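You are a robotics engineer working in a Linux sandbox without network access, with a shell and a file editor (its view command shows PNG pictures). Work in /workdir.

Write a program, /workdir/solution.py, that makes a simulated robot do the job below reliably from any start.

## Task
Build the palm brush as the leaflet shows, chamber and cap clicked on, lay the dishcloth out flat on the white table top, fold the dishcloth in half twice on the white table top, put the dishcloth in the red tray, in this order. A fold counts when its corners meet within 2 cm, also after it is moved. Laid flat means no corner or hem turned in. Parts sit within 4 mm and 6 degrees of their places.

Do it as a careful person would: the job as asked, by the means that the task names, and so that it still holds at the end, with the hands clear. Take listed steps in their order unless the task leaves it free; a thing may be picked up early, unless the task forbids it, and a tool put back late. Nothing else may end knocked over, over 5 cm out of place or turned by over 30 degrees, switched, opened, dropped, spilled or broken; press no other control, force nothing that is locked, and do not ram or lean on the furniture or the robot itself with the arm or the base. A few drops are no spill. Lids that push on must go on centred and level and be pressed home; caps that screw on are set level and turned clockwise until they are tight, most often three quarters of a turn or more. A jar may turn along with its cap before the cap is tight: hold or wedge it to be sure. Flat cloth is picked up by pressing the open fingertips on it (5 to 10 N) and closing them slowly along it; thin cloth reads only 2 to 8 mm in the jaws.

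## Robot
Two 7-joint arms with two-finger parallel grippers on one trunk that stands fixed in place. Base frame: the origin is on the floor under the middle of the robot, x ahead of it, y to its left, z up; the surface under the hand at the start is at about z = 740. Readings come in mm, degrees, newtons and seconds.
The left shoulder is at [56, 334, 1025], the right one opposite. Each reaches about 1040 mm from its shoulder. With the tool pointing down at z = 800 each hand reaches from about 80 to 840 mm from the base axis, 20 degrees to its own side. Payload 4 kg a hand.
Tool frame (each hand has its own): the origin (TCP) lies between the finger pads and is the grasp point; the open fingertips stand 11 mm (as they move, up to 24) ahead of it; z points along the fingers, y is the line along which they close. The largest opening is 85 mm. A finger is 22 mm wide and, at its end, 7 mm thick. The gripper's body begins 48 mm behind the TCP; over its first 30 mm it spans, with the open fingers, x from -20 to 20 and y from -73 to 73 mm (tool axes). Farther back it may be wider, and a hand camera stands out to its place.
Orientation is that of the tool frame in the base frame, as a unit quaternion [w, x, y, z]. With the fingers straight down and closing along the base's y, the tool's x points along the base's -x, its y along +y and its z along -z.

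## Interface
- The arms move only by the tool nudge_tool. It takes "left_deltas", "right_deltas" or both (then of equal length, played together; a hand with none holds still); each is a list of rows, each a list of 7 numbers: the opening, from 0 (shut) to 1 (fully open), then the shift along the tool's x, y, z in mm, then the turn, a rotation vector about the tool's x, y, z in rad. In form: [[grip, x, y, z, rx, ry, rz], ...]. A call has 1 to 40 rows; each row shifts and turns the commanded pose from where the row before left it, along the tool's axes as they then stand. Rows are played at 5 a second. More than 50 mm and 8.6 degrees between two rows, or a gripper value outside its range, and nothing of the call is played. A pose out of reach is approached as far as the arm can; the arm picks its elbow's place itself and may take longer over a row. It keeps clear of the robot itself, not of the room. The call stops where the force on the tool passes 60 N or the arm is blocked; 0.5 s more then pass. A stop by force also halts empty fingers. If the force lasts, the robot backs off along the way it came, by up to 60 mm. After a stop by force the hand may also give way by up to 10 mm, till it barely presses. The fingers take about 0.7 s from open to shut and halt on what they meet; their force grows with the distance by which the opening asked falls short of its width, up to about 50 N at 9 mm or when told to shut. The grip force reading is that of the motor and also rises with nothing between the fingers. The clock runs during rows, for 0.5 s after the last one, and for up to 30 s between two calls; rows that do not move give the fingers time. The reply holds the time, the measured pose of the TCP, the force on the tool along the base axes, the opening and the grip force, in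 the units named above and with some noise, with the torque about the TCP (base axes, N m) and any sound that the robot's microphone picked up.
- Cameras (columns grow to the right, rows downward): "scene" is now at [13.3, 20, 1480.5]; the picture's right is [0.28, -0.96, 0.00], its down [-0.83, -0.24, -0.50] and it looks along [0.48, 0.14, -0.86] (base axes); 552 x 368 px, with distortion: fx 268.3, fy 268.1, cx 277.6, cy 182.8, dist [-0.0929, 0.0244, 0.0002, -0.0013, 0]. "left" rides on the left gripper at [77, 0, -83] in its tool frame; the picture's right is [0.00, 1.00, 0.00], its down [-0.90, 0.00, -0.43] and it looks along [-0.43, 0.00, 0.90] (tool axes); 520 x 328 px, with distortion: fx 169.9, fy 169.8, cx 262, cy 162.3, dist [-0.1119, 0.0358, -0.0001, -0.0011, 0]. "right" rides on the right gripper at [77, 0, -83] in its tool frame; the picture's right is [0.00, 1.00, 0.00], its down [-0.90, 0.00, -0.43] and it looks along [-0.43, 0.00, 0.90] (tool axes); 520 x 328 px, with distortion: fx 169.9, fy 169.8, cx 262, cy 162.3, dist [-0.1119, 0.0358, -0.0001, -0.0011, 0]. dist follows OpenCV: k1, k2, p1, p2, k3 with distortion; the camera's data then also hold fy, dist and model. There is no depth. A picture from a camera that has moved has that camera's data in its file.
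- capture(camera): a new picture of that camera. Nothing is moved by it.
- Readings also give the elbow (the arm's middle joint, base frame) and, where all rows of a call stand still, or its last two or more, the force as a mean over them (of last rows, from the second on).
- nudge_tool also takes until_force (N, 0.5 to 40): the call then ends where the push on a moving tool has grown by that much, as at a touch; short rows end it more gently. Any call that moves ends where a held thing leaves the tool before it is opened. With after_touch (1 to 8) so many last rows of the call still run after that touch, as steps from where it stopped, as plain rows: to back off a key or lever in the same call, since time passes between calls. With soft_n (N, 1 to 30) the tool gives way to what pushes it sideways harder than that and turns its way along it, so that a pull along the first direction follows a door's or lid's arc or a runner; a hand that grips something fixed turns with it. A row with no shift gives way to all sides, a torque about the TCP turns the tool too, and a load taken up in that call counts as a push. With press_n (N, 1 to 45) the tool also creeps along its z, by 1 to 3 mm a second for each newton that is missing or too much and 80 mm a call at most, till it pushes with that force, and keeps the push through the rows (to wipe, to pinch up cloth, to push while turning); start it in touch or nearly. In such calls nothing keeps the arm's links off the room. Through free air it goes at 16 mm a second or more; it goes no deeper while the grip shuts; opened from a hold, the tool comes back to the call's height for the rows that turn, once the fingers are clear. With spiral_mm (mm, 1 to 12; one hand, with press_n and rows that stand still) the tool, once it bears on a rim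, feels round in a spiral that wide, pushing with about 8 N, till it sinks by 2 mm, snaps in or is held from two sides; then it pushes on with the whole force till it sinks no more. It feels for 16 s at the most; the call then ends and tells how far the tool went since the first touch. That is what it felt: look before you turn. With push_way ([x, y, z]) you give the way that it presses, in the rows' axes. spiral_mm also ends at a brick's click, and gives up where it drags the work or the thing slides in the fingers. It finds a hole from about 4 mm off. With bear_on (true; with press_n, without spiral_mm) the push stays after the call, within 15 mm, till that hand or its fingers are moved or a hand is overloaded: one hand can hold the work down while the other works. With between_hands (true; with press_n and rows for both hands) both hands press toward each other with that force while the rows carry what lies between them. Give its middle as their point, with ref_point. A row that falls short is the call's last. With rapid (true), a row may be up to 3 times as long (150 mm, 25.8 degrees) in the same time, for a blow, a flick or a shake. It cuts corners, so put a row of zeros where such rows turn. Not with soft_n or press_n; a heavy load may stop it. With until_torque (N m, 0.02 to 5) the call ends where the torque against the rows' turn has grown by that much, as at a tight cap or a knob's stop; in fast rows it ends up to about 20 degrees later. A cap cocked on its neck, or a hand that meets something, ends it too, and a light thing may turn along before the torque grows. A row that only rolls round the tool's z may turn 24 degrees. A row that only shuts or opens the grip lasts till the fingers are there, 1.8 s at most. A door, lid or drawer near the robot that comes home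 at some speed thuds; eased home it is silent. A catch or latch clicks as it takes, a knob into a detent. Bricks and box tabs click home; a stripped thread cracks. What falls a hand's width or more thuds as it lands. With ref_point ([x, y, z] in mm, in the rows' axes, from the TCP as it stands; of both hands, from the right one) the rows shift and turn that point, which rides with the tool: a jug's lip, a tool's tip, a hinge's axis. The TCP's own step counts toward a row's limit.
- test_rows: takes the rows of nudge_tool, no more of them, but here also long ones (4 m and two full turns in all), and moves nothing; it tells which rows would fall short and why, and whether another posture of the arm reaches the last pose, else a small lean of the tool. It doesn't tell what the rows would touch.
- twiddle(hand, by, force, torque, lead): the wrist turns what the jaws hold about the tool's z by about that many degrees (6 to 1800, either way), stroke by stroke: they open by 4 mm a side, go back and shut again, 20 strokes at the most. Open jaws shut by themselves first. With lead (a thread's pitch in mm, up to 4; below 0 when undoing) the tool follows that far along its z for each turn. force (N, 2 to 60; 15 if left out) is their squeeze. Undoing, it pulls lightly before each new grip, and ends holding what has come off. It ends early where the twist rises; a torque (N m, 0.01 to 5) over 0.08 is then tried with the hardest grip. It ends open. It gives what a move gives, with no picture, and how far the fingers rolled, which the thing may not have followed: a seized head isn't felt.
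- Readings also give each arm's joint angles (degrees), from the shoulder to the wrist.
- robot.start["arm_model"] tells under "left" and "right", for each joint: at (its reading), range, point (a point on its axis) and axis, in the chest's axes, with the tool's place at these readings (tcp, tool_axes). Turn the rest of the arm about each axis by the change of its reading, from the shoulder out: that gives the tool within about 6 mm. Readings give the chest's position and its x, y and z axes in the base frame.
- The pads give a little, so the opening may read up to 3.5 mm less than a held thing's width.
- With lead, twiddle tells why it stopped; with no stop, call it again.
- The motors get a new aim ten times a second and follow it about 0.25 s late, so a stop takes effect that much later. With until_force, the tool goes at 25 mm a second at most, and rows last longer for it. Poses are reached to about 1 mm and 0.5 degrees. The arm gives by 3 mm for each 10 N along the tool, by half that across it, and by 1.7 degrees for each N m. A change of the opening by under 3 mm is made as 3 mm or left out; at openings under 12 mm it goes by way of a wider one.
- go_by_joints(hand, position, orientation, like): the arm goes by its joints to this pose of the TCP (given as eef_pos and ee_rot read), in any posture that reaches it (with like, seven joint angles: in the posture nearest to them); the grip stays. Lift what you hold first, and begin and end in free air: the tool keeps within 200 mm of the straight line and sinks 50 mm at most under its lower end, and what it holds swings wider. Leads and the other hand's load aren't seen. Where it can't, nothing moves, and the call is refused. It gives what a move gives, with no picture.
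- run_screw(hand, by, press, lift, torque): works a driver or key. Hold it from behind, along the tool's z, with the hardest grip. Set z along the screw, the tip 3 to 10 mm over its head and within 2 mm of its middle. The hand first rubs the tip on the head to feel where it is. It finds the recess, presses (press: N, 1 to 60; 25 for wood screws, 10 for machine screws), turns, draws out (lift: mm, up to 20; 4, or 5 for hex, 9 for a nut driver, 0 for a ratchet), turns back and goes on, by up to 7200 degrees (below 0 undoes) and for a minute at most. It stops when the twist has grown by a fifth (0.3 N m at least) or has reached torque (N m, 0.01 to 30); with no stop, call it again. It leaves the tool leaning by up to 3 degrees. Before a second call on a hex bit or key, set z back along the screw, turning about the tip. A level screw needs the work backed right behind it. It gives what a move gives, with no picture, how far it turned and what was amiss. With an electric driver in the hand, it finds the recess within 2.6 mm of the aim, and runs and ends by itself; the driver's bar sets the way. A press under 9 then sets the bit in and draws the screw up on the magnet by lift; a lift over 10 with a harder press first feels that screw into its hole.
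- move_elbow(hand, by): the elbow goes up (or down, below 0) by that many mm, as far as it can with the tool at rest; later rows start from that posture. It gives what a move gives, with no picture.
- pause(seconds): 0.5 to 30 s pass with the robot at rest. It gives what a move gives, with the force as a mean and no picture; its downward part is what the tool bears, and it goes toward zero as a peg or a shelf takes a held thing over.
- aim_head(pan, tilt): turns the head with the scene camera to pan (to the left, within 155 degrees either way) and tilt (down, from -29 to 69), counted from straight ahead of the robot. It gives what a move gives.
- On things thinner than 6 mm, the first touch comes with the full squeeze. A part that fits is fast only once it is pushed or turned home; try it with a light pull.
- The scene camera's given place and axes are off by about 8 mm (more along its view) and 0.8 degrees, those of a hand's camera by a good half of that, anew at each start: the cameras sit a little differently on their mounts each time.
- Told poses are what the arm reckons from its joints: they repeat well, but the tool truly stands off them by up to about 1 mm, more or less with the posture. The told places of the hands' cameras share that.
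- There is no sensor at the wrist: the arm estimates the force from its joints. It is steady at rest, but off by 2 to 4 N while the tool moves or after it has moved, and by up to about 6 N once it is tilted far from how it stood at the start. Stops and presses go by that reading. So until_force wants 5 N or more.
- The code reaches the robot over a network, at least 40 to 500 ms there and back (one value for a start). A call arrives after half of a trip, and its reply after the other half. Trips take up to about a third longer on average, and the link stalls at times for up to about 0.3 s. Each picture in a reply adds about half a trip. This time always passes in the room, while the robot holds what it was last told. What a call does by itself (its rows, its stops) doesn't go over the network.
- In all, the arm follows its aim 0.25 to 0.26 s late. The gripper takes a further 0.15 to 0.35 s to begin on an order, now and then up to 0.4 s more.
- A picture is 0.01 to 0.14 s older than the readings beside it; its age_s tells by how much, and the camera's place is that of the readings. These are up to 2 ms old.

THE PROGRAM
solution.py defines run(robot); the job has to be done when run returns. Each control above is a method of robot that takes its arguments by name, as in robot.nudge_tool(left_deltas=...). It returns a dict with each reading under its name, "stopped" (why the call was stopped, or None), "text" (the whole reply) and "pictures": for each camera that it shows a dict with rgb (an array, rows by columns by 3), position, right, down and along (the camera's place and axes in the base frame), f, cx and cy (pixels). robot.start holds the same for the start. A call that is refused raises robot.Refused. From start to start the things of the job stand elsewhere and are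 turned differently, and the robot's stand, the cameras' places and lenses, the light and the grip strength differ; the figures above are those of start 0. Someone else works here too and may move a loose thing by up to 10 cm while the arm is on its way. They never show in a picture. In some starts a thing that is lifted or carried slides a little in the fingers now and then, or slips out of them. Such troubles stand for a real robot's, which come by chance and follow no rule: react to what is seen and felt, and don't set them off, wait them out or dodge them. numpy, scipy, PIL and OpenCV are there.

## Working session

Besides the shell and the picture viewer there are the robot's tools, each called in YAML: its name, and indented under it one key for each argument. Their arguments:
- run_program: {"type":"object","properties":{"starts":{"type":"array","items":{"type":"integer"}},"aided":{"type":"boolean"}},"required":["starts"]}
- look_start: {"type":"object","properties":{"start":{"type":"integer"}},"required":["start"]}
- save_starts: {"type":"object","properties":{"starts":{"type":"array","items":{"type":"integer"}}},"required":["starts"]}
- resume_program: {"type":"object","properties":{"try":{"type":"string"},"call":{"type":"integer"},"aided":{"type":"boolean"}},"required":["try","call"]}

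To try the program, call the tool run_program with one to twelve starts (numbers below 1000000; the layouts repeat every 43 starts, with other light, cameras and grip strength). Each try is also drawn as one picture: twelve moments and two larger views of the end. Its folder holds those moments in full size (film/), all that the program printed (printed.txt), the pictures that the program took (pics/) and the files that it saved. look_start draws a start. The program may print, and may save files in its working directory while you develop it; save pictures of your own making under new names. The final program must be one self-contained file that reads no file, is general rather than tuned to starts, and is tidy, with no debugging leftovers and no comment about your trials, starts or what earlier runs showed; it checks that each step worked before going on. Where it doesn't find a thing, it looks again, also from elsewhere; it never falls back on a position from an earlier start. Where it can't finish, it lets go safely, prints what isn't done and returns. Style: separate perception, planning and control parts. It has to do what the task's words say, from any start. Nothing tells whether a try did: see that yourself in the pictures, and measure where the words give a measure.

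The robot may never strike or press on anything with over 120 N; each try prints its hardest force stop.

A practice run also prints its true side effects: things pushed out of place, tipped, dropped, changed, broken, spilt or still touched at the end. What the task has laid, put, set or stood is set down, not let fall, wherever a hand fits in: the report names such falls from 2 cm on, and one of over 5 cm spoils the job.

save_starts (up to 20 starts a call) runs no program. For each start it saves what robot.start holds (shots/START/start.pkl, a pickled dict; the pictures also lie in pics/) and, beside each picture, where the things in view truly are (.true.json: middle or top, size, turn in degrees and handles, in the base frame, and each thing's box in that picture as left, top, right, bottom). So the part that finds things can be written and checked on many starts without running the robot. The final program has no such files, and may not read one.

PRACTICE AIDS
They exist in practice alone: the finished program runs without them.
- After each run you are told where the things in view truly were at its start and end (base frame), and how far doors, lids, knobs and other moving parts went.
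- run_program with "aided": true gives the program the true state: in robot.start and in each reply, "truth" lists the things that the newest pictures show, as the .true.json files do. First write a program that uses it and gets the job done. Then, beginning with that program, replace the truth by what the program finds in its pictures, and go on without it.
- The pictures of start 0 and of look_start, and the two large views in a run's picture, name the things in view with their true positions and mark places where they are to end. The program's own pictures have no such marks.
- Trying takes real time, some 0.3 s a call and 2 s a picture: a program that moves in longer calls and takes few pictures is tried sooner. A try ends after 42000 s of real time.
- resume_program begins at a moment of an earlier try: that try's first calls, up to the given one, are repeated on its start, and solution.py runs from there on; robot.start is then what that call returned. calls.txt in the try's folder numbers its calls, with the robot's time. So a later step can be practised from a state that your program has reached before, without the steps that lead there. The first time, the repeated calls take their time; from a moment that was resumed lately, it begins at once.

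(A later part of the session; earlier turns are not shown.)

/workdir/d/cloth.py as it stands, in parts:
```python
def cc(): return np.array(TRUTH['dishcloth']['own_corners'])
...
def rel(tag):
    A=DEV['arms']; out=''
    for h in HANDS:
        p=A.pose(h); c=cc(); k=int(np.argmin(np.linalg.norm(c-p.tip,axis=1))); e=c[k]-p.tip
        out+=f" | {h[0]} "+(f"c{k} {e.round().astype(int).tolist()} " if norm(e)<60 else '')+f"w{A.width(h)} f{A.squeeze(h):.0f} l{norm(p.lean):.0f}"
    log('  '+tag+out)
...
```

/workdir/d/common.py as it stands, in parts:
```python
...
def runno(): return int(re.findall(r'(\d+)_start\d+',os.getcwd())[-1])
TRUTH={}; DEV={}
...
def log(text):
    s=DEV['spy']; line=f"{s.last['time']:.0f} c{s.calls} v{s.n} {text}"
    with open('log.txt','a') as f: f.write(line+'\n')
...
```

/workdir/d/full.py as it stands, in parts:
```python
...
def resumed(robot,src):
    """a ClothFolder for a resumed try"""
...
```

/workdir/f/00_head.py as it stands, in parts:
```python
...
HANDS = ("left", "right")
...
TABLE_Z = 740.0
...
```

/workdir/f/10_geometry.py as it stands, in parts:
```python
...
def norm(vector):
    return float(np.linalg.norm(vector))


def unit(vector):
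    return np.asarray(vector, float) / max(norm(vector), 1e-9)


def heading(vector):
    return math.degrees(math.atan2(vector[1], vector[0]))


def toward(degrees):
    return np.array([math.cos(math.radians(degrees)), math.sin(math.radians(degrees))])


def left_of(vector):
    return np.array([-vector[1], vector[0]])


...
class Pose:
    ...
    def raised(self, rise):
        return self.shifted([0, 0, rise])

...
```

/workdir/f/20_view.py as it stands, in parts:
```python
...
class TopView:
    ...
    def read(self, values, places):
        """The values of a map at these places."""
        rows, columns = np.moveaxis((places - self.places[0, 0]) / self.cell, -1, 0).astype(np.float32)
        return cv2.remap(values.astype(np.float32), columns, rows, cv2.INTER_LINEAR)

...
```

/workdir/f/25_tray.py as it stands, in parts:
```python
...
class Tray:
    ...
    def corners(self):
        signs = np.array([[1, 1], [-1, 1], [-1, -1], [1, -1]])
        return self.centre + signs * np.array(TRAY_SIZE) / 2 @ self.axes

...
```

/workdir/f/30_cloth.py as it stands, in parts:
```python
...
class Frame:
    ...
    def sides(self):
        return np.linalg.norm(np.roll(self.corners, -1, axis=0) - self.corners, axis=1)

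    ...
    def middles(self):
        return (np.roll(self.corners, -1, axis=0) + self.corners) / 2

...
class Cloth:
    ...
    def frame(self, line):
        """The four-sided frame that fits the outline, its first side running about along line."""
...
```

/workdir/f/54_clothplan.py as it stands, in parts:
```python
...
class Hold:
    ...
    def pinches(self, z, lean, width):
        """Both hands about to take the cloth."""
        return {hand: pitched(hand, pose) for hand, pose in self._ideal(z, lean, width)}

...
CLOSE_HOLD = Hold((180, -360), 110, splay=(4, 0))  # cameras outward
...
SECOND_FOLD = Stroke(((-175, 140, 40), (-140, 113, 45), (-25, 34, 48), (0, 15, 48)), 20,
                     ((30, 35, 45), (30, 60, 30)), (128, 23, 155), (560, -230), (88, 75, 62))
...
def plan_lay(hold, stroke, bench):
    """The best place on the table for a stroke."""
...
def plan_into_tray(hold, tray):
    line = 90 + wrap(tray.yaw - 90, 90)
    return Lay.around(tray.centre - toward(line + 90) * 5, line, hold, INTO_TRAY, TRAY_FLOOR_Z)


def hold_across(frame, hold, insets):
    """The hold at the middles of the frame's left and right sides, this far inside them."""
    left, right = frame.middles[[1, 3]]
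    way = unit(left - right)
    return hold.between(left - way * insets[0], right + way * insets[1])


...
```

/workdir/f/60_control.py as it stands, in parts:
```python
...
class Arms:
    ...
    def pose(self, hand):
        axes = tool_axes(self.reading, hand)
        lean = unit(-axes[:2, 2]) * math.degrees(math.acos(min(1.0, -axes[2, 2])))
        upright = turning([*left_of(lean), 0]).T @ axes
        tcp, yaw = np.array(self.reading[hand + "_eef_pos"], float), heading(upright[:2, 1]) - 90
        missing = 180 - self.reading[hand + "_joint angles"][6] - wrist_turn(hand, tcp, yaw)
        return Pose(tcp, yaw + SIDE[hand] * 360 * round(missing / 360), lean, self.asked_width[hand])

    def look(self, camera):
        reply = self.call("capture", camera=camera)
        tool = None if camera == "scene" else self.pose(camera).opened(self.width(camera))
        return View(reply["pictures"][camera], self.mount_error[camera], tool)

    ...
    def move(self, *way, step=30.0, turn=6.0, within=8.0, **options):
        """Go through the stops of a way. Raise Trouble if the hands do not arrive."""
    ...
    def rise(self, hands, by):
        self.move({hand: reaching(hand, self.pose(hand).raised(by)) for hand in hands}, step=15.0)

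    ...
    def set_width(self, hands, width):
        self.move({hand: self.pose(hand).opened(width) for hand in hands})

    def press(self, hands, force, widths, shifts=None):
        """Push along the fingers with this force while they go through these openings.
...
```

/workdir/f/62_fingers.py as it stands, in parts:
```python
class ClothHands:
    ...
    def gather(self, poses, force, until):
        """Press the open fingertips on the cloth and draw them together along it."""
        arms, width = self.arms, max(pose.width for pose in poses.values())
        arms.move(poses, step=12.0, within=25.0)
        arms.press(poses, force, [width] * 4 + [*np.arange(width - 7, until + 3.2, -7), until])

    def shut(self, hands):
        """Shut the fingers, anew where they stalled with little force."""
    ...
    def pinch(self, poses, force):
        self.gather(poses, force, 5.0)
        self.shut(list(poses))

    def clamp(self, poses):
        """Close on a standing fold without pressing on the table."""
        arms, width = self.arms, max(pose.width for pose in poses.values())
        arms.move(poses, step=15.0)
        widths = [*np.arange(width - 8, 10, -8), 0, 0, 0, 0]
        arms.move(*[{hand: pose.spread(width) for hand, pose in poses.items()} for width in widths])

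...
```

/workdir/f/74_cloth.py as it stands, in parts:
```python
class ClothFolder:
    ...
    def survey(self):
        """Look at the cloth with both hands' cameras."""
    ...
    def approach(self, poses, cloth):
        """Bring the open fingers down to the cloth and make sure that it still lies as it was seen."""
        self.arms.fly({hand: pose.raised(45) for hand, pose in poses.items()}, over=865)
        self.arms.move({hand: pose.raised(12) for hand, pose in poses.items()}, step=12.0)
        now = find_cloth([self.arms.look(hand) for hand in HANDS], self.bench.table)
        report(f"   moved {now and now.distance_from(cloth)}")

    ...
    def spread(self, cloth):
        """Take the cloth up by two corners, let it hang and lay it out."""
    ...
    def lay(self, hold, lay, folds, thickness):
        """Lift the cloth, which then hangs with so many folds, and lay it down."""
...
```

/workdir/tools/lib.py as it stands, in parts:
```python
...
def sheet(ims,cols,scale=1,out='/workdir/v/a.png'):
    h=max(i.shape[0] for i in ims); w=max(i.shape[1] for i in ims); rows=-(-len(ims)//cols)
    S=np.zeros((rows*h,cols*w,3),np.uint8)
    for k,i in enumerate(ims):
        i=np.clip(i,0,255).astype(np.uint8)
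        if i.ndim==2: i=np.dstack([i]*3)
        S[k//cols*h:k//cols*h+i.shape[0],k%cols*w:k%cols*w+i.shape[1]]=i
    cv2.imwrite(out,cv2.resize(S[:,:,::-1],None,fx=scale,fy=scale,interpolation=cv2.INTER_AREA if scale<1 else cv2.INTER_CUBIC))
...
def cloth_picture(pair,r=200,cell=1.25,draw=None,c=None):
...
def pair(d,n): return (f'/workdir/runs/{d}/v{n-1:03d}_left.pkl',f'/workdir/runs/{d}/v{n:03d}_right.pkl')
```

resume_program:
  try: "070_start31"
  call: 168
  aided: true

```text
start 31: the program ran to its end; ended at 515 s after 82 calls; force stops 0; side effects: none; picture: runs/081_start31/film.png
truly, at the start (base frame, mm): drip dish middle [587.0, 86.0, 756.0], turned 0.0 degrees; drain grid middle [577.0, 191.0, 748.0], turned -119.0 degrees; bristle head middle [696.0, 87.0, 758.0], turned 53.0 degrees; soap chamber middle [610.0, -13.0, 759.0], turned -144.0 degrees; push cap middle [447.0, 219.0, 750.0], turned -142.0 degrees; dishcloth middle [566.0, -274.0, 759.0], its own corners [[537.0, -261.0, 741.0], [533.0, -343.0, 741.0], [664.0, -354.0, 741.0], [664.0, -174.0, 741.0]], 30% lying open; white table top top [610.0, 150.0, 740.0], turned 90.0 degrees; set tray top [406.0, 50.0, 744.0], turned -94.0 degrees; sandal soap middle [455.0, 315.0, 749.0], turned -81.0 degrees; rose soap middle [370.0, 315.0, 749.0], turned -95.0 degrees; sampler box right back ear middle [511.0, 414.0, 741.0], turned to 0.0 degrees (shut 90.0, open 0.0); sampler box right side middle [422.0, 414.0, 741.0], turned to -0.0 degrees (shut 90.0, open 0.0); sampler box right lid wing middle [598.0, 425.0, 741.0], turned to 0.0 degrees (shut 90.0, open 0.0); red tray middle [406.0, 50.0, 754.0], turned -94.0 degrees; sampler box right front ear middle [332.0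, 414.0, 741.0], turned to -0.0 degrees (shut 90.0, open 0.0); sampler box back wall middle [511.0, 520.0, 741.0], turned to -0.0 degrees (shut 90.0, open 0.0)
truly, at the end (base frame, mm): drip dish middle [587.0, 86.0, 756.0], turned 0.0 degrees; bristle head middle [589.0, 85.0, 782.0], turned 138.0 degrees; soap chamber middle [589.0, 85.0, 812.0], turned -137.0 degrees; push cap middle [589.0, 85.0, 835.0], turned -150.0 degrees; dishcloth middle [571.0, -214.0, 743.0], its own corners [[491.0, -354.0, 748.0], [512.0, -60.0, 741.0], [516.0, -69.0, 743.0], [505.0, -358.0, 742.0]], 50% lying open; white table top top [610.0, 150.0, 740.0], turned 90.0 degrees; set tray top [406.0, 50.0, 744.0], turned -94.0 degrees; sampler box left side middle [422.0, 626.0, 741.0], turned to -0.0 degrees (shut 90.0, open 0.0); sampler box left front ear middle [332.0, 626.0, 741.0], turned to -0.0 degrees (shut 90.0, open 0.0); sampler box middle [422.0, 520.0, 741.0], turned -90.0 degrees; sampler box front wall middle [333.0, 520.0, 741.0], turned to -0.0 degrees (shut 90.0, open 0.0); neem soap middle [415.0, 725.0, 749.0], turned -88.0 degrees; sampler box wall top middle [305.0, 520.0, 741.0], turned to -0.0 degrees (shut 90.0, open 0.0); sampler box left back ear middle [511.0, 626.0, 741.0], turned to 0.0 degrees (shut 90.0, open 0.0); lemon soap middle [330.0, 725.0, 749.0], turned -102.0 degrees; sampler box inner wall middle [277.0, 520.0, 741.0], turned to -0.0 degrees (shut 90.0, open 0.0)
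truly, parts that move: sampler box right back ear turns from 90 (shut) to 0 (open) degrees: 0 at the start, 0 to 0 on the way, 0 at the end; sampler box right side turns from 90 (shut) to 0 (open) degrees: -0 at the start, -0 to -0 on the way, -0 at the end; sampler box right lid wing turns from 90 (shut) to 0 (open) degrees: 0 at the start, 0 to 0 on the way, 0 at the end; sampler box right front ear turns from 90 (shut) to 0 (open) degrees: -0 at the start, -0 to -0 on the way, -0 at the end; sampler box back wall turns from 90 (shut) to 0 (open) degrees: -0 at the start, -0 to -0 on the way, -0 at the end; sampler box left side turns from 90 (shut) to 0 (open) degrees: -0 at the start, -0 to -0 on the way, -0 at the end; sampler box left front ear turns from 90 (shut) to 0 (open) degrees: -0 at the start, -0 to -0 on the way, -0 at the end; sampler box front wall turns from 90 (shut) to 0 (open) degrees: -0 at the start, -0 to -0 on the way, -0 at the end
```

resume_program:
  try: "070_start25"
  call: 177
  aided: true

```text
start 25: the program ran to its end; ended at 427 s after 58 calls; force stops 0; side effects: none; picture: runs/082_start25/film.png
truly, at the start (base frame, mm): drip dish middle [630.0, 40.0, 756.0], turned -74.0 degrees; drain grid middle [651.0, 238.0, 748.0], turned -43.0 degrees; bristle head middle [504.0, 68.0, 758.0], turned -110.0 degrees; soap chamber middle [547.0, 168.0, 759.0], turned -127.0 degrees; push cap middle [491.0, -38.0, 750.0], turned 128.0 degrees; dishcloth middle [565.0, -282.0, 761.0], its own corners [[509.0, -242.0, 741.0], [536.0, -343.0, 746.0], [641.0, -319.0, 741.0], [569.0, -166.0, 741.0]], 28% lying open; white table top top [610.0, 150.0, 740.0], turned 90.0 degrees; set tray top [336.0, 57.0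, 744.0], turned -86.0 degrees; sandal soap middle [455.0, 315.0, 749.0], turned -81.0 degrees; rose soap middle [370.0, 315.0, 749.0], turned -95.0 degrees; sampler box right back ear middle [511.0, 414.0, 741.0], turned to 0.0 degrees (shut 90.0, open 0.0); sampler box right side middle [422.0, 414.0, 741.0], turned to -0.0 degrees (shut 90.0, open 0.0); red tray middle [336.0, 57.0, 754.0], turned -86.0 degrees; sampler box right lid wing middle [598.0, 425.0, 741.0], turned to 0.0 degrees (shut 90.0, open 0.0); sampler box right front ear middle [332.0, 414.0, 741.0], turned to -0.0 degrees (shut 90.0, open 0.0); sampler box back wall middle [511.0, 520.0, 741.0], turned to -0.0 degrees (shut 90.0, open 0.0)
truly, at the end (base frame, mm): drip dish middle [627.0, 41.0, 756.0], turned -74.0 degrees; drain grid middle [627.0, 40.0, 756.0], turned 57.0 degrees; bristle head middle [626.0, 38.0, 782.0], turned -105.0 degrees; soap chamber middle [626.0, 38.0, 812.0], turned -134.0 degrees; push cap middle [626.0, 38.0, 835.0], turned 127.0 degrees; dishcloth middle [349.0, 50.0, 748.0], its own corners [[431.0, -12.0, 750.0], [428.0, -10.0, 747.0], [420.0, -16.0, 745.0], [398.0, -32.0, 745.0]], 28% lying open; white table top top [610.0, 150.0, 740.0], turned 90.0 degrees; set tray top [336.0, 57.0, 744.0], turned -86.0 degrees; sampler box left side middle [422.0, 626.0, 741.0], turned to -0.0 degrees (shut 90.0, open 0.0); sampler box left front ear middle [332.0, 626.0, 741.0], turned to -0.0 degrees (shut 90.0, open 0.0); sampler box middle [422.0, 520.0, 741.0], turned -90.0 degrees; sampler box front wall middle [333.0, 520.0, 741.0], turned to -0.0 degrees (shut 90.0, open 0.0); neem soap middle [415.0, 725.0, 749.0], turned -88.0 degrees; sampler box wall top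 middle [305.0, 520.0, 741.0], turned to -0.0 degrees (shut 90.0, open 0.0); lemon soap middle [330.0, 725.0, 749.0], turned -102.0 degrees; sampler box left back ear middle [511.0, 626.0, 741.0], turned to 0.0 degrees (shut 90.0, open 0.0)
truly, parts that move: sampler box right back ear turns from 90 (shut) to 0 (open) degrees: 0 at the start, 0 to 0 on the way, 0 at the end; sampler box right side turns from 90 (shut) to 0 (open) degrees: -0 at the start, -0 to -0 on the way, -0 at the end; sampler box right lid wing turns from 90 (shut) to 0 (open) degrees: 0 at the start, 0 to 0 on the way, 0 at the end; sampler box right front ear turns from 90 (shut) to 0 (open) degrees: -0 at the start, -0 to -0 on the way, -0 at the end; sampler box back wall turns from 90 (shut) to 0 (open) degrees: -0 at the start, -0 to -0 on the way, -0 at the end; sampler box left side turns from 90 (shut) to 0 (open) degrees: -0 at the start, -0 to -0 on the way, -0 at the end; sampler box left front ear turns from 90 (shut) to 0 (open) degrees: -0 at the start, -0 to -0 on the way, -0 at the end; sampler box front wall turns from 90 (shut) to 0 (open) degrees: -0 at the start, -0 to -0 on the way, -0 at the end
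```

resume_program:
  try: "070_start7"
  call: 159
  aided: true

```text
start 7: the program ran to its end; ended at 512 s after 83 calls; force stops 0; side effects: none; picture: runs/083_start7/film.png
truly, at the start (base frame, mm): drip dish middle [537.0, -63.0, 756.0], turned 146.0 degrees; drain grid middle [649.0, 302.0, 748.0], turned -134.0 degrees; bristle head middle [510.0, 210.0, 758.0], turned 90.0 degrees; soap chamber middle [589.0, 201.0, 759.0], turned -138.0 degrees; push cap middle [681.0, 70.0, 750.0], turned 1.0 degrees; dishcloth middle [611.0, -288.0, 758.0], its own corners [[567.0, -252.0, 741.0], [554.0, -343.0, 741.0], [673.0, -333.0, 741.0], [633.0, -177.0, 741.0]], 30% lying open; white table top top [610.0, 150.0, 740.0], turned 90.0 degrees; set tray top [343.0, 69.0, 744.0], turned -90.0 degrees; sandal soap middle [455.0, 315.0, 749.0], turned -81.0 degrees; rose soap middle [370.0, 315.0, 749.0], turned -95.0 degrees; sampler box right back ear middle [511.0, 414.0, 741.0], turned to 0.0 degrees (shut 90.0, open 0.0); sampler box right lid wing middle [598.0, 425.0, 741.0], turned to 0.0 degrees (shut 90.0, open 0.0); sampler box right side middle [422.0, 414.0, 741.0], turned to -0.0 degrees (shut 90.0, open 0.0); red tray middle [343.0, 69.0, 754.0], turned -90.0 degrees; sampler box right front ear middle [332.0, 414.0, 741.0], turned to -0.0 degrees (shut 90.0, open 0.0); sampler box back wall middle [511.0, 520.0, 741.0], turned to -0.0 degrees (shut 90.0, open 0.0)
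truly, at the end (base frame, mm): drip dish middle [537.0, -63.0, 756.0], turned 146.0 degrees; bristle head middle [536.0, -64.0, 782.0], turned 66.0 degrees; soap chamber middle [536.0, -64.0, 812.0], turned -164.0 degrees; push cap middle [536.0, -64.0, 835.0], turned -15.0 degrees; dishcloth middle [504.0, -312.0, 747.0], its own corners [[589.0, -424.0, 741.0], [437.0, -278.0, 741.0], [376.0, -224.0, 754.0], [571.0, -424.0, 741.0]], 41% lying open; white table top top [610.0, 150.0, 740.0], turned 90.0 degrees; set tray top [343.0, 69.0, 744.0], turned -90.0 degrees; sampler box left side middle [422.0, 626.0, 741.0], turned to -0.0 degrees (shut 90.0, open 0.0); sampler box left front ear middle [332.0, 626.0, 741.0], turned to -0.0 degrees (shut 90.0, open 0.0); sampler box middle [422.0, 520.0, 741.0], turned -90.0 degrees; sampler box front wall middle [333.0, 520.0, 741.0], turned to -0.0 degrees (shut 90.0, open 0.0); neem soap middle [415.0, 725.0, 749.0], turned -88.0 degrees; sampler box wall top middle [305.0, 520.0, 741.0], turned to -0.0 degrees (shut 90.0, open 0.0); lemon soap middle [330.0, 725.0, 749.0], turned -102.0 degrees; sampler box left back ear middle [511.0, 626.0, 741.0], turned to 0.0 degrees (shut 90.0, open 0.0); sampler box inner wall middle [277.0, 520.0, 741.0], turned to -0.0 degrees (shut 90.0, open 0.0)
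truly, parts that move: sampler box right back ear turns from 90 (shut) to 0 (open) degrees: 0 at the start, 0 to 0 on the way, 0 at the end; sampler box right lid wing turns from 90 (shut) to 0 (open) degrees: 0 at the start, 0 to 0 on the way, 0 at the end; sampler box right side turns from 90 (shut) to 0 (open) degrees: -0 at the start, -0 to -0 on the way, -0 at the end; sampler box right front ear turns from 90 (shut) to 0 (open) degrees: -0 at the start, -0 to -0 on the way, -0 at the end; sampler box back wall turns from 90 (shut) to 0 (open) degrees: -0 at the start, -0 to -0 on the way, -0 at the end; sampler box left side turns from 90 (shut) to 0 (open) degrees: -0 at the start, -0 to -0 on the way, -0 at the end; sampler box left front ear turns from 90 (shut) to 0 (open) degrees: -0 at the start, -0 to -0 on the way, -0 at the end; sampler box front wall turns from 90 (shut) to 0 (open) degrees: -0 at the start, -0 to -0 on the way, -0 at the end
```

```bash
cd /workdir; tools/lg 081; tools/lg 082; tools/lg 083
```

```text
== 081_start31
319 c4 v3 SEEN open 0.99 top 7 at [503, -220] sides [292, 295, 291, 292] z [1, 1, 5, 3]
319 c4 v3    area 0.987 sides [297, 294, 294, 295] cuts [5, 1, 8, 3] -> fold_once
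322 c8 v5    moved 2.7763840371607955
340 c11 v5   pinch | l w2.3 f44 l1 | r w2.3 f45 l0
351 c14 v5   lay_down | l w2.3 f45 l25 | r w2.3 f45 l25
359 c19 v7 SEEN open 0.51 top 11 at [431, -227] gaps [-4, -2, 0] [2, 3, -2]
359 c19 v7    area 0.494 sides [143, 303, 145, 299] cuts [2, 8, 2, 4] -> fold_again
368 c23 v9    moved 4.510216900512597
375 c26 v9   pinch | l w2.0 f45 l4 | r w79.9 f0 l0
387 c32 v9   clamp | l w2.0 f44 l4 | r w4.0 f45 l0
387 c32 v9 dishcloth: a hand holds too little of the cloth
396 c37 v11 SEEN open 0.45 top 35 at [434, -227] gaps [-4, 1, 1] [1, -2, 2]
396 c37 v11    area 0.428 sides [147, 278, 149, 237] cuts [1, 10, 5, 5] -> shake_out
420 c44 v11   pinch | l w85.1 f0 l0 | r w3.3 f32 l0
446 c52 v13 SEEN open 0.43 top 43 at [551, -200] gaps [-7, 16, 0] [-3, -11, 2]
446 c52 v13    area 0.408 sides [258, 149, 207, 131] cuts [3, 13, 8, 6] -> spread
446 c52 v13    draw c1 d137 [  0 -31] c0 d107 [ 80 -43] True
461 c59 v15 SEEN open 0.43 top 44 at [552, -203] gaps [-6, 16, 0] [-5, -11, 2]
461 c59 v15    area 0.411 sides [267, 148, 233, 135] cuts [10, 12, 2, 0] -> spread
461 c59 v15    take c1 d141 deep c0 d121 shal way -1
472 c63 v15   pinch | l w2.3 f45 l1 | r w1.7 f45 l2
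489 c69 v15   lay_down | l w2.3 f45 l0 | r w1.7 f45 l0
496 c74 v17 SEEN open 0.51 top 13 at [571, -211] gaps [14, -4, -6] [4, -9, 2]
496 c74 v17    area 0.497 sides [299, 142, 299, 149] cuts [6, 0, 1, 11] -> spread
496 c74 v17    draw c2 d136 [ -9 -39] c3 d123 [ 12 -28] True
510 c81 v19 SEEN open 0.5 top 18 at [571, -214] gaps [14, -4, -6] [4, -9, 2]
510 c81 v19    area 0.479 sides [281, 140, 296, 146] cuts [5, 0, 1, 10] -> spread
== 082_start25
287 c4 v3 SEEN open 0.98 top 17 at [494, -224] sides [293, 291, 285, 289] z [1, 1, 17, 1]
287 c4 v3    area 0.970 sides [296, 292, 288, 292] cuts [3, 3, 8, 3] -> fold_once
290 c8 v5    moved 3.284261669547504
306 c11 v5   pinch | l w2.4 f44 l0 | r w2.4 f44 l0
316 c14 v5   lay_down | l w2.4 f44 l25 | r w2.4 f44 l25
323 c19 v7 SEEN open 0.51 top 12 at [431, -230] gaps [-1, 0, 2] [1, -3, 11]
323 c19 v7    area 0.498 sides [147, 301, 146, 300] cuts [3, 7, 4, 1] -> fold_again
331 c23 v9    moved 5.157835816119613
344 c28 v9   pinch | l w3.1 f37 l4 | r w80.4 f0 l0
355 c34 v9   clamp | l w3.1 f37 l4 | r w4.1 f44 l0
367 c37 v9   lay_down | l w3.1 f36 l48 | r w4.1 f43 l48
377 c42 v11 SEEN open 0.27 top 16 at [556, -239] SPREAD 12 [[1, 7], [-10, 6], [-7, 2]]
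377 c42 v11    area 0.255 sides [150, 153, 147, 149] cuts [1, 11, 2, 2] -> put_in_tray
384 c46 v13    moved 4.315659649058612
398 c48 v13   clamp | l w4.8 f8 l11 | r w4.3 f16 l10
411 c51 v13   lay_down | l w4.3 f7 l13 | r w3.6 f13 l12
420 c56 v15 SEEN open 0.28 top 24 at [349, 50] SPREAD 39 [[-3, 2], [-11, -4], [-33, -20]]
420 c56 v15    area 0.257 sides [152, 161, 143, 147] cuts [14, 11, 4, 4] -> None
== 083_start7
294 c4 v3 SEEN open 0.99 top 17 at [490, -281] sides [293, 292, 286, 288] z [1, 1, 17, 1]
294 c4 v3    area 0.984 sides [294, 294, 291, 293] cuts [5, 3, 9, 0] -> fold_once
298 c8 v5    moved 3.5707503316652476
319 c11 v5   pinch | l w2.5 f49 l0 | r w2.5 f48 l1
330 c14 v5   lay_down | l w2.5 f49 l25 | r w2.5 f49 l25
339 c19 v7 SEEN open 0.52 top 15 at [461, -275] gaps [-5, 2, 2] [1, 2, -14]
339 c19 v7    area 0.496 sides [142, 301, 148, 302] cuts [5, 8, 4, 2] -> fold_again
347 c23 v9    moved 4.778501902417221
353 c26 v9   pinch | l w1.9 f49 l4 | r w80.0 f0 l0
369 c32 v9   clamp | l w1.9 f48 l4 | r w4.7 f5 l0
369 c32 v9 dishcloth: a hand holds too little of the cloth
378 c37 v11 SEEN open 0.45 top 36 at [462, -275] gaps [-10, 1, 0] [1, 0, 14]
378 c37 v11    area 0.426 sides [145, 278, 150, 242] cuts [2, 11, 6, 2] -> shake_out
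401 c44 v11   pinch | l w85.2 f0 l0 | r w2.5 f37 l0
429 c52 v13 SEEN open 0.44 top 32 at [539, -225] gaps [4, 18, -2] [-65, -12, 11]
429 c52 v13    area 0.418 sides [279, 135, 245, 148] cuts [11, 14, 3, 12] -> spread
429 c52 v13    draw c1 d67 [  6 -25] c0 d134 [ 88 -45] True
441 c59 v15 SEEN open 0.43 top 34 at [540, -227] gaps [4, 18, -2] [-66, 1, 11]
441 c59 v15    area 0.417 sides [266, 149, 229, 143] cuts [11, 12, 2, 6] -> spread
441 c59 v15    draw c1 d66 [ 0 -3] c0 d133 [ 89 -44] True
455 c66 v17 SEEN open 0.43 top 34 at [540, -227] gaps [4, 18, -2] [-66, 1, 11]
455 c66 v17    area 0.417 sides [264, 151, 229, 144] cuts [11, 11, 1, 6] -> spread
455 c66 v17    draw c1 d68 [ 0 -1] c0 d134 [ 88 -44] True
477 c73 v17   pinch | l w85.2 f0 l0 | r w2.5 f49 l2
504 c81 v19 SEEN open 0.41 top 24 at [504, -312] gaps [-18, 0, 0] [61, -54, -13]
504 c81 v19    area 0.396 sides [234, 156, 247, 99] cuts [2, 5, 6, 1] -> spread
```

```bash
cd /workdir; python - <<'E'
exec(open('tools/lib.py').read())
ims=[]
for d,ns in (('081_start31',(3,7,11)),('082_start25',(7,11,15)),('083_start7',(3,7,11))):
    for n in ns: ims.append(cloth_picture(pair(d,n),r=175,cell=1.0,draw=frame_draw))
sheet(ims,3)
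E
```

```text
(no output)
```

View /workdir/v/a.png

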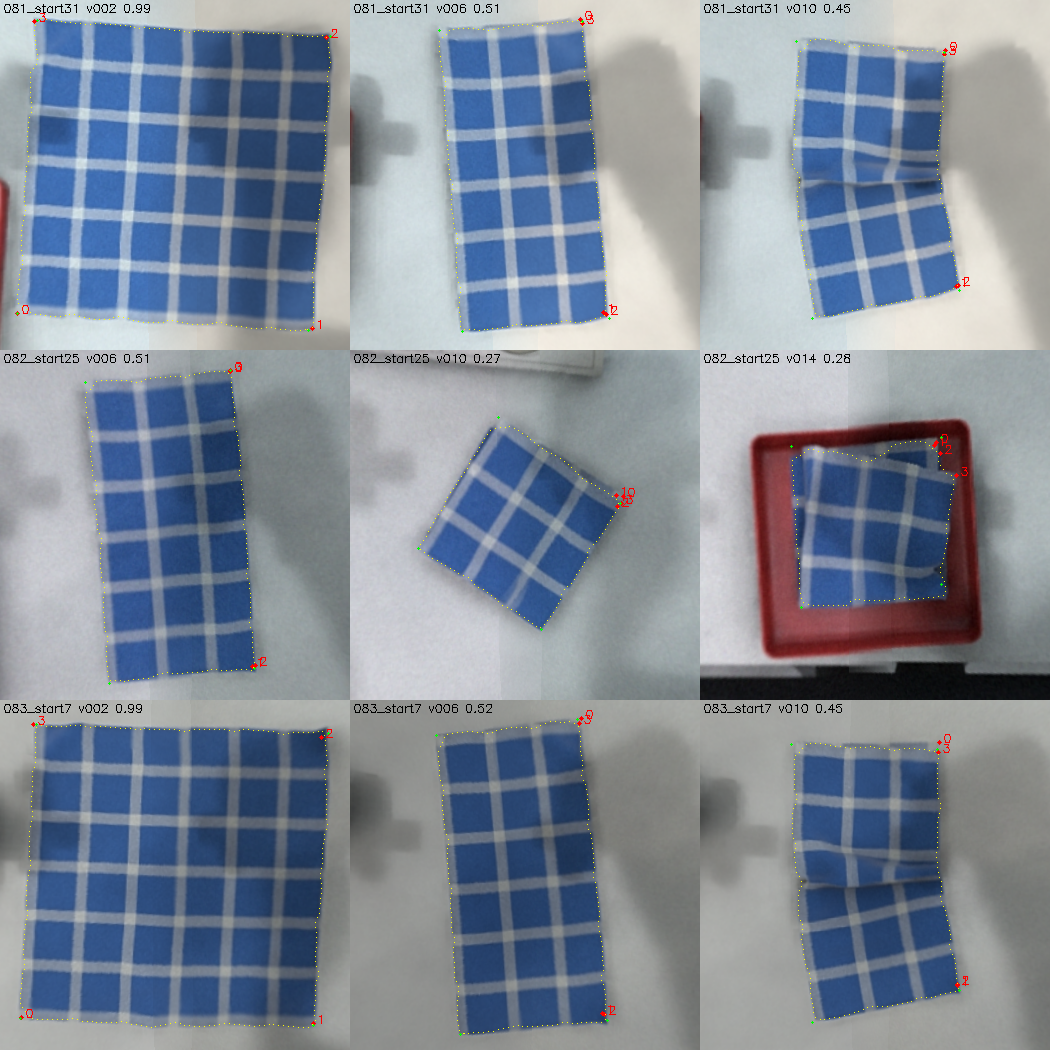

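```bash
cd /workdir
for r in 081_start31 082_start25 083_start7; do grep -n capture runs/$r/calls.txt | tail -22 | cut -c1-40 | awk '{printf "%s | ", $0}' | cut -c1-900; echo; done; head -3 runs/081_start31/calls.txt | cut -c1-150; sed -n 1,200p f/10_geometry.py | grep -n "def \|class " 
```

```text
151:151 277.8 s capture | 167:167 316.2 s capture | 168:168 316.6 s capture | 169:169 317.1 s capture | 171:171 318.9 s capture | 172:172 319.3 s capture | 175:175 322.8 s capture | 176:176 323.2 s capture | 186:186 359.1 s capture | 187:187 359.6 s capture | 190:190 368.2 s capture | 191:191 368.6 s capture | 204:204 396.1 s capture | 205:205 396.5 s capture | 219:219 446.6 s capture | 220:220 447.0 s capture | 226:226 461.0 s capture | 227:227 461.4 s capture | 241:241 496.7 s capture | 242:242 497.1 s capture | 248:248 510.2 s capture | 249:249 510.6 s capture | 

145:145 221.4 s capture | 152:152 237.9 s capture | 153:153 238.0 s capture | 159:159 249.4 s capture | 160:160 249.5 s capture | 176:176 285.2 s capture | 177:177 285.3 s capture | 178:178 285.4 s capture | 180:180 286.6 s capture | 181:181 286.7 s capture | 184:184 289.6 s capture | 185:185 289.7 s capture | 195:195 323.4 s capture | 196:196 323.5 s capture | 199:199 330.8 s capture | 200:200 330.9 s capture | 218:218 376.6 s capture | 219:219 376.7 s capture | 222:222 384.6 s capture | 223:223 384.7 s capture | 232:232 420.1 s capture | 233:233 420.2 s capture | 

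142:142 253.5 s capture | 158:158 292.3 s capture | 159:159 292.5 s capture | 160:160 292.8 s capture | 162:162 294.4 s capture | 163:163 294.7 s capture | 166:166 298.4 s capture | 167:167 298.6 s capture | 177:177 338.8 s capture | 178:178 339.2 s capture | 181:181 346.8 s capture | 182:182 347.0 s capture | 195:195 377.9 s capture | 196:196 378.1 s capture | 210:210 429.0 s capture | 211:211 429.3 s capture | 217:217 441.3 s capture | 218:218 441.5 s capture | 224:224 454.8 s capture | 225:225 455.0 s capture | 239:239 503.7 s capture | 240:240 503.9 s capture | 

1 4.9 s nudge_tool
2 6.4 s aim_head
3 6.7 s capture
8:def norm(vector):
12:def unit(vector):
16:def heading(vector):
20:def toward(degrees):
24:def left_of(vector):
28:def wrap(degrees, period=360.0):
32:def at_height(xy, z):
38:def grid_of(low, high, cell):
44:def turning(rotation_vector):
48:def finger_reach(width):
54:class Pose:
68:    def axes(self):
72:    def tip(self):
76:    def wrist(self):
80:    def at_tip(tip, yaw, lean=(0, 0), width=0.0):
85:    def shifted(self, shift):
88:    def raised(self, rise):
91:    def tip_at(self, z):
94:    def opened(self, width):
98:    def spread(self, width):
102:    def blend(self, other, share):
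103:        def mix(a, b):
109:def wrist_turn(hand, place, yaw):
114:def unwound(hand, place, yaw):
120:def tool_axes(reading, hand):
```

```bash
cd /workdir; cat > d/fv.py <<'E'
def offs(tag,line):
    c=cc(); o=np.argsort(c[:,2]); d=c[o]-c[o[0]]; ax=np.array([-toward(line+90),toward(line)])
    sp=np.linalg.norm(c[:,None]-c,axis=-1).max()
    log(f"  {tag} spread {sp:.0f} "+' '.join(f"c{k}({e[0]:.0f},{e[1]:.0f},z{z-740:.0f})" for k,e,z in zip(o,d[:,:2]@ax.T,c[o,2])))
def fold_v(s,cloth,v):
    arms,hands=s.arms,s.hands
    hold=hold_across(cloth.frame(s.line),CLOSE_HOLD,v.get('ins',(12,16)))
    spine,hems=hold.pinches(TABLE_Z+8,0,40.0).values()
    if v['k']=='sym':
        P={'left':spine.spread(v['w0']),'right':hems.spread(v['w0'])}
        s.approach(P,cloth); hands.gather(P,v['f'],v['w1'])
        hands.clamp({h:p.spread(v['w1']).raised(v.get('up',2)) for h,p in P.items()})
    else:
        s.approach({"left":spine,"right":hems.spread(80)},cloth)
        hands.pinch({"left":spine},10); arms.rise(["left"],20)
        hands.gather({"right":hems.spread(80)},8,30.0); hands.clamp({"right":hems.spread(30).raised(2)})
        if v['k']=='re':
            arms.set_width(['left'],30); hands.clamp({'left':spine.spread(30).raised(2)})
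    hands.shut(HANDS); rel('held')
    s.lay(hold,plan_lay(hold,SECOND_FOLD,s.bench),2,1.0)
def carry_v(s,cloth,v):
    arms,hands=s.arms,s.hands
    fr=cloth.frame(s.line); way=unit(fr.corners[2]-fr.corners[3]); fw=left_of(way)
    w0=v['inner']+v['outer']; mid=fr.middles[2]-fw*(v['inner']-v['outer'])/2
    hold=replace(CLOSE_HOLD,middle=mid,line=heading(way))
    P=hold.pinches(TABLE_Z+v.get('z',12),v['lean'],w0); s.approach(P,cloth)
    if v['k']=='pin':
        arms.move(P,step=12.0,within=25.0); sh=-fw*(w0-v['w1'])/2
        arms.press(P,v['f'],[w0]*3+list(np.linspace(w0,v['w1'],7))[1:],{h:sh for h in HANDS})
        hold=replace(hold,middle=mid+sh)
        if v.get('up'): hands.clamp({h:arms.pose(h).raised(v['up']) for h in HANDS})
    elif v['k']=='sym':
        hands.gather(P,v['f'],v['w1'])
        if v.get('up'): hands.clamp({h:arms.pose(h).raised(v['up']) for h in HANDS})
    else: hands.clamp(P)
    hands.shut(HANDS); arms.look('left'); rel('held'); offs('held',s.line)
    s.lay(hold,plan_into_tray(hold,s.bench.tray),2,1.0)
def run(robot):
    F=resumed(robot,SRC); fv,cv=VAR[(runno()-BASE)%len(VAR)]; log(f"{fv} {cv}")
    try:
        if fv: F.line=90; fold_v(F,F.survey(),fv)
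        else: F.line=LINE
        c=F.survey(); f=c.frame(F.line); F.line=heading(f.corners[2]-f.corners[3]); offs('PACKET',F.line); log(f"   sides {f.sides.round()} cuts {f.cuts.round()} top {TRUTH['dishcloth']['top_z']-740}")
        if cv:
            carry_v(F,c,cv); c=F.survey(); f=c.frame(F.line); offs('TRAY',F.line); log(f"   sides {f.sides.round()} cuts {f.cuts.round()} top {TRUTH['dishcloth']['top_z']-744}")
    except Trouble as t: log(f'trouble {t}')
E
cat > d/v.py <<'E'
SRC='070'; BASE=84
FS=dict(k='sym',w0=80,w1=30,f=8); FR=dict(k='re')
CP=dict(k='pin',inner=42,outer=8,lean=5,f=6,w1=18,up=3); CS=dict(k='sym',inner=42,outer=8,lean=5,f=6,w1=22,up=3)
VAR=[(FS,CP),(FR,CS),(FS,CS),(FR,CP),(FS,CP),(FR,CS)]
E
./mk cloth full fv v
```

```text
(no output)
```

resume_program:
  try: "081_start31"
  call: 187
  aided: true

```text
start 31: the program ran to its end; ended at 454 s after 40 calls; force stops 0; side effects: none; picture: runs/084_start31/film.png
truly, at the start (base frame, mm): drip dish middle [587.0, 86.0, 756.0], turned 0.0 degrees; drain grid middle [577.0, 191.0, 748.0], turned -119.0 degrees; bristle head middle [696.0, 87.0, 758.0], turned 53.0 degrees; soap chamber middle [610.0, -13.0, 759.0], turned -144.0 degrees; push cap middle [447.0, 219.0, 750.0], turned -142.0 degrees; dishcloth middle [566.0, -274.0, 759.0], its own corners [[537.0, -261.0, 741.0], [533.0, -343.0, 741.0], [664.0, -354.0, 741.0], [664.0, -174.0, 741.0]], 30% lying open; white table top top [610.0, 150.0, 740.0], turned 90.0 degrees; set tray top [406.0, 50.0, 744.0], turned -94.0 degrees; sandal soap middle [455.0, 315.0, 749.0], turned -81.0 degrees; rose soap middle [370.0, 315.0, 749.0], turned -95.0 degrees; sampler box right back ear middle [511.0, 414.0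, 741.0], turned to 0.0 degrees (shut 90.0, open 0.0); sampler box right side middle [422.0, 414.0, 741.0], turned to -0.0 degrees (shut 90.0, open 0.0); sampler box right lid wing middle [598.0, 425.0, 741.0], turned to 0.0 degrees (shut 90.0, open 0.0); red tray middle [406.0, 50.0, 754.0], turned -94.0 degrees; sampler box right front ear middle [332.0, 414.0, 741.0], turned to -0.0 degrees (shut 90.0, open 0.0); sampler box back wall middle [511.0, 520.0, 741.0], turned to -0.0 degrees (shut 90.0, open 0.0)
truly, at the end (base frame, mm): drip dish middle [587.0, 86.0, 756.0], turned 0.0 degrees; drain grid middle [588.0, 86.0, 756.0], turned -131.0 degrees; bristle head middle [589.0, 85.0, 782.0], turned 138.0 degrees; soap chamber middle [589.0, 85.0, 812.0], turned -137.0 degrees; push cap middle [589.0, 85.0, 835.0], turned -150.0 degrees; dishcloth middle [411.0, 47.0, 748.0], its own corners [[486.0, -15.0, 753.0], [485.0, -25.0, 747.0], [481.0, -26.0, 745.0], [467.0, -23.0, 752.0]], 27% lying open; white table top top [610.0, 150.0, 740.0], turned 90.0 degrees; set tray top [406.0, 50.0, 744.0], turned -94.0 degrees; rose soap middle [370.0, 315.0, 749.0], turned -95.0 degrees; sandal soap middle [455.0, 315.0, 749.0], turned -81.0 degrees; red tray middle [406.0, 50.0, 754.0], turned -94.0 degrees; sampler box right side middle [422.0, 414.0, 741.0], turned to -0.0 degrees (shut 90.0, open 0.0); sampler box right front ear middle [332.0, 414.0, 741.0], turned to -0.0 degrees (shut 90.0, open 0.0); sampler box right back ear middle [511.0, 414.0, 741.0], turned to 0.0 degrees (shut 90.0, open 0.0); sampler box right lid wing middle [598.0, 425.0, 741.0], turned to 0.0 degrees (shut 90.0, open 0.0); sampler box middle [422.0, 520.0, 741.0], turned -90.0 degrees
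truly, parts that move: sampler box right back ear turns from 90 (shut) to 0 (open) degrees: 0 at the start, 0 to 0 on the way, 0 at the end; sampler box right side turns from 90 (shut) to 0 (open) degrees: -0 at the start, -0 to -0 on the way, -0 at the end; sampler box right lid wing turns from 90 (shut) to 0 (open) degrees: 0 at the start, 0 to 0 on the way, 0 at the end; sampler box right front ear turns from 90 (shut) to 0 (open) degrees: -0 at the start, -0 to -0 on the way, -0 at the end; sampler box back wall turns from 90 (shut) to 0 (open) degrees: -0 at the start, -0 to -0 on the way, -0 at the end; sampler box inner wall turns from 90 (shut) to 0 (open) degrees: -0 at the start, -0 to -0 on the way, -0 at the end; sampler box lid turns from 90 (shut) to 0 (open) degrees: -0 at the start, -0 to -0 on the way, -0 at the end
```

resume_program:
  try: "081_start31"
  call: 187
  aided: true

```text
start 31: the program ran to its end; ended at 458 s after 44 calls; force stops 0; side effects: dish cloth is still touched; picture: runs/085_start31/film.png
truly, at the start (base frame, mm): drip dish middle [587.0, 86.0, 756.0], turned 0.0 degrees; drain grid middle [577.0, 191.0, 748.0], turned -119.0 degrees; bristle head middle [696.0, 87.0, 758.0], turned 53.0 degrees; soap chamber middle [610.0, -13.0, 759.0], turned -144.0 degrees; push cap middle [447.0, 219.0, 750.0], turned -142.0 degrees; dishcloth middle [566.0, -274.0, 759.0], its own corners [[537.0, -261.0, 741.0], [533.0, -343.0, 741.0], [664.0, -354.0, 741.0], [664.0, -174.0, 741.0]], 30% lying open; white table top top [610.0, 150.0, 740.0], turned 90.0 degrees; set tray top [406.0, 50.0, 744.0], turned -94.0 degrees; sandal soap middle [455.0, 315.0, 749.0], turned -81.0 degrees; rose soap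 middle [370.0, 315.0, 749.0], turned -95.0 degrees; sampler box right back ear middle [511.0, 414.0, 741.0], turned to 0.0 degrees (shut 90.0, open 0.0); sampler box right side middle [422.0, 414.0, 741.0], turned to -0.0 degrees (shut 90.0, open 0.0); sampler box right lid wing middle [598.0, 425.0, 741.0], turned to 0.0 degrees (shut 90.0, open 0.0); red tray middle [406.0, 50.0, 754.0], turned -94.0 degrees; sampler box right front ear middle [332.0, 414.0, 741.0], turned to -0.0 degrees (shut 90.0, open 0.0); sampler box back wall middle [511.0, 520.0, 741.0], turned to -0.0 degrees (shut 90.0, open 0.0)
truly, at the end (base frame, mm): drip dish middle [587.0, 86.0, 756.0], turned 0.0 degrees; bristle head middle [589.0, 85.0, 782.0], turned 138.0 degrees; soap chamber middle [589.0, 85.0, 812.0], turned -137.0 degrees; push cap middle [589.0, 85.0, 835.0], turned -150.0 degrees; dishcloth middle [408.0, 60.0, 749.0], its own corners [[490.0, 4.0, 751.0], [487.0, 1.0, 747.0], [485.0, 1.0, 745.0], [466.0, -12.0, 751.0]], 25% lying open; white table top top [610.0, 150.0, 740.0], turned 90.0 degrees; red tray middle [406.0, 50.0, 754.0], turned -94.0 degrees; rose soap middle [370.0, 315.0, 749.0], turned -95.0 degrees; sandal soap middle [455.0, 315.0, 749.0], turned -81.0 degrees; sampler box right front ear middle [332.0, 414.0, 741.0], turned to -0.0 degrees (shut 90.0, open 0.0); sampler box right side middle [422.0, 414.0, 741.0], turned to -0.0 degrees (shut 90.0, open 0.0); sampler box right back ear middle [511.0, 414.0, 741.0], turned to 0.0 degrees (shut 90.0, open 0.0); sampler box right lid wing middle [598.0, 425.0, 741.0], turned to 0.0 degrees (shut 90.0, open 0.0); sampler box front wall middle [333.0, 520.0, 741.0], turned to -0.0 degrees (shut 90.0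, open 0.0); sampler box wall top middle [305.0, 520.0, 741.0], turned to -0.0 degrees (shut 90.0, open 0.0); sampler box middle [422.0, 520.0, 741.0], turned -90.0 degrees
truly, parts that move: sampler box right back ear turns from 90 (shut) to 0 (open) degrees: 0 at the start, 0 to 0 on the way, 0 at the end; sampler box right side turns from 90 (shut) to 0 (open) degrees: -0 at the start, -0 to -0 on the way, -0 at the end; sampler box right lid wing turns from 90 (shut) to 0 (open) degrees: 0 at the start, 0 to 0 on the way, 0 at the end; sampler box right front ear turns from 90 (shut) to 0 (open) degrees: -0 at the start, -0 to -0 on the way, -0 at the end; sampler box back wall turns from 90 (shut) to 0 (open) degrees: -0 at the start, -0 to -0 on the way, -0 at the end; sampler box front wall turns from 90 (shut) to 0 (open) degrees: -0 at the start, -0 to -0 on the way, -0 at the end; sampler box wall top turns from 90 (shut) to 0 (open) degrees: -0 at the start, -0 to -0 on the way, -0 at the end
```

resume_program:
  try: "083_start7"
  call: 178
  aided: true

```text
start 7: the program ran to its end; ended at 442 s after 44 calls; force stops 0; side effects: none; picture: runs/086_start7/film.png
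truly, at the start (base frame, mm): drip dish middle [537.0, -63.0, 756.0], turned 146.0 degrees; drain grid middle [649.0, 302.0, 748.0], turned -134.0 degrees; bristle head middle [510.0, 210.0, 758.0], turned 90.0 degrees; soap chamber middle [589.0, 201.0, 759.0], turned -138.0 degrees; push cap middle [681.0, 70.0, 750.0], turned 1.0 degrees; dishcloth middle [611.0, -288.0, 758.0], its own corners [[567.0, -252.0, 741.0], [554.0, -343.0, 741.0], [673.0, -333.0, 741.0], [633.0, -177.0, 741.0]], 30% lying open; white table top top [610.0, 150.0, 740.0], turned 90.0 degrees; set tray top [343.0, 69.0, 744.0], turned -90.0 degrees; sandal soap middle [455.0, 315.0, 749.0], turned -81.0 degrees; rose soap middle [370.0, 315.0, 749.0], turned -95.0 degrees; sampler box right back ear middle [511.0, 414.0, 741.0], turned to 0.0 degrees (shut 90.0, open 0.0); sampler box right lid wing middle [598.0, 425.0, 741.0], turned to 0.0 degrees (shut 90.0, open 0.0); sampler box right side middle [422.0, 414.0, 741.0], turned to -0.0 degrees (shut 90.0, open 0.0); red tray middle [343.0, 69.0, 754.0], turned -90.0 degrees; sampler box right front ear middle [332.0, 414.0, 741.0], turned to -0.0 degrees (shut 90.0, open 0.0); sampler box back wall middle [511.0, 520.0, 741.0], turned to -0.0 degrees (shut 90.0, open 0.0)
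truly, at the end (base frame, mm): drip dish middle [537.0, -63.0, 756.0], turned 146.0 degrees; bristle head middle [536.0, -64.0, 782.0], turned 66.0 degrees; soap chamber middle [536.0, -64.0, 812.0], turned -164.0 degrees; push cap middle [536.0, -64.0, 835.0], turned -15.0 degrees; dishcloth middle [344.0, 72.0, 749.0], its own corners [[426.0, 16.0, 750.0], [425.0, 13.0, 747.0], [415.0, 5.0, 745.0], [407.0, 8.0, 749.0]], 26% lying open; white table top top [610.0, 150.0, 740.0], turned 90.0 degrees; set tray top [343.0, 69.0, 744.0], turned -90.0 degrees; rose soap middle [370.0, 315.0, 749.0], turned -95.0 degrees; red tray middle [343.0, 69.0, 754.0], turned -90.0 degrees; sandal soap middle [455.0, 315.0, 749.0], turned -81.0 degrees; sampler box right front ear middle [332.0, 414.0, 741.0], turned to -0.0 degrees (shut 90.0, open 0.0); sampler box right side middle [422.0, 414.0, 741.0], turned to -0.0 degrees (shut 90.0, open 0.0); sampler box right back ear middle [511.0, 414.0, 741.0], turned to 0.0 degrees (shut 90.0, open 0.0); sampler box front wall middle [333.0, 520.0, 741.0], turned to -0.0 degrees (shut 90.0, open 0.0); sampler box wall top middle [305.0, 520.0, 741.0], turned to -0.0 degrees (shut 90.0, open 0.0); sampler box inner wall middle [277.0, 520.0, 741.0], turned to -0.0 degrees (shut 90.0, open 0.0)
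truly, parts that move: sampler box right back ear turns from 90 (shut) to 0 (open) degrees: 0 at the start, 0 to 0 on the way, 0 at the end; sampler box right lid wing turns from 90 (shut) to 0 (open) degrees: 0 at the start, 0 to 0 on the way, 0 at the end; sampler box right side turns from 90 (shut) to 0 (open) degrees: -0 at the start, -0 to -0 on the way, -0 at the end; sampler box right front ear turns from 90 (shut) to 0 (open) degrees: -0 at the start, -0 to -0 on the way, -0 at the end; sampler box back wall turns from 90 (shut) to 0 (open) degrees: -0 at the start, -0 to -0 on the way, -0 at the end; sampler box lid turns from 90 (shut) to 0 (open) degrees: -0 at the start, -0 to -0 on the way, -0 at the end; sampler box left front ear turns from 90 (shut) to 0 (open) degrees: -0 at the start, -0 to -0 on the way, -0 at the end; sampler box left side turns from 90 (shut) to 0 (open) degrees: -0 at the start, -0 to -0 on the way, -0 at the end
```

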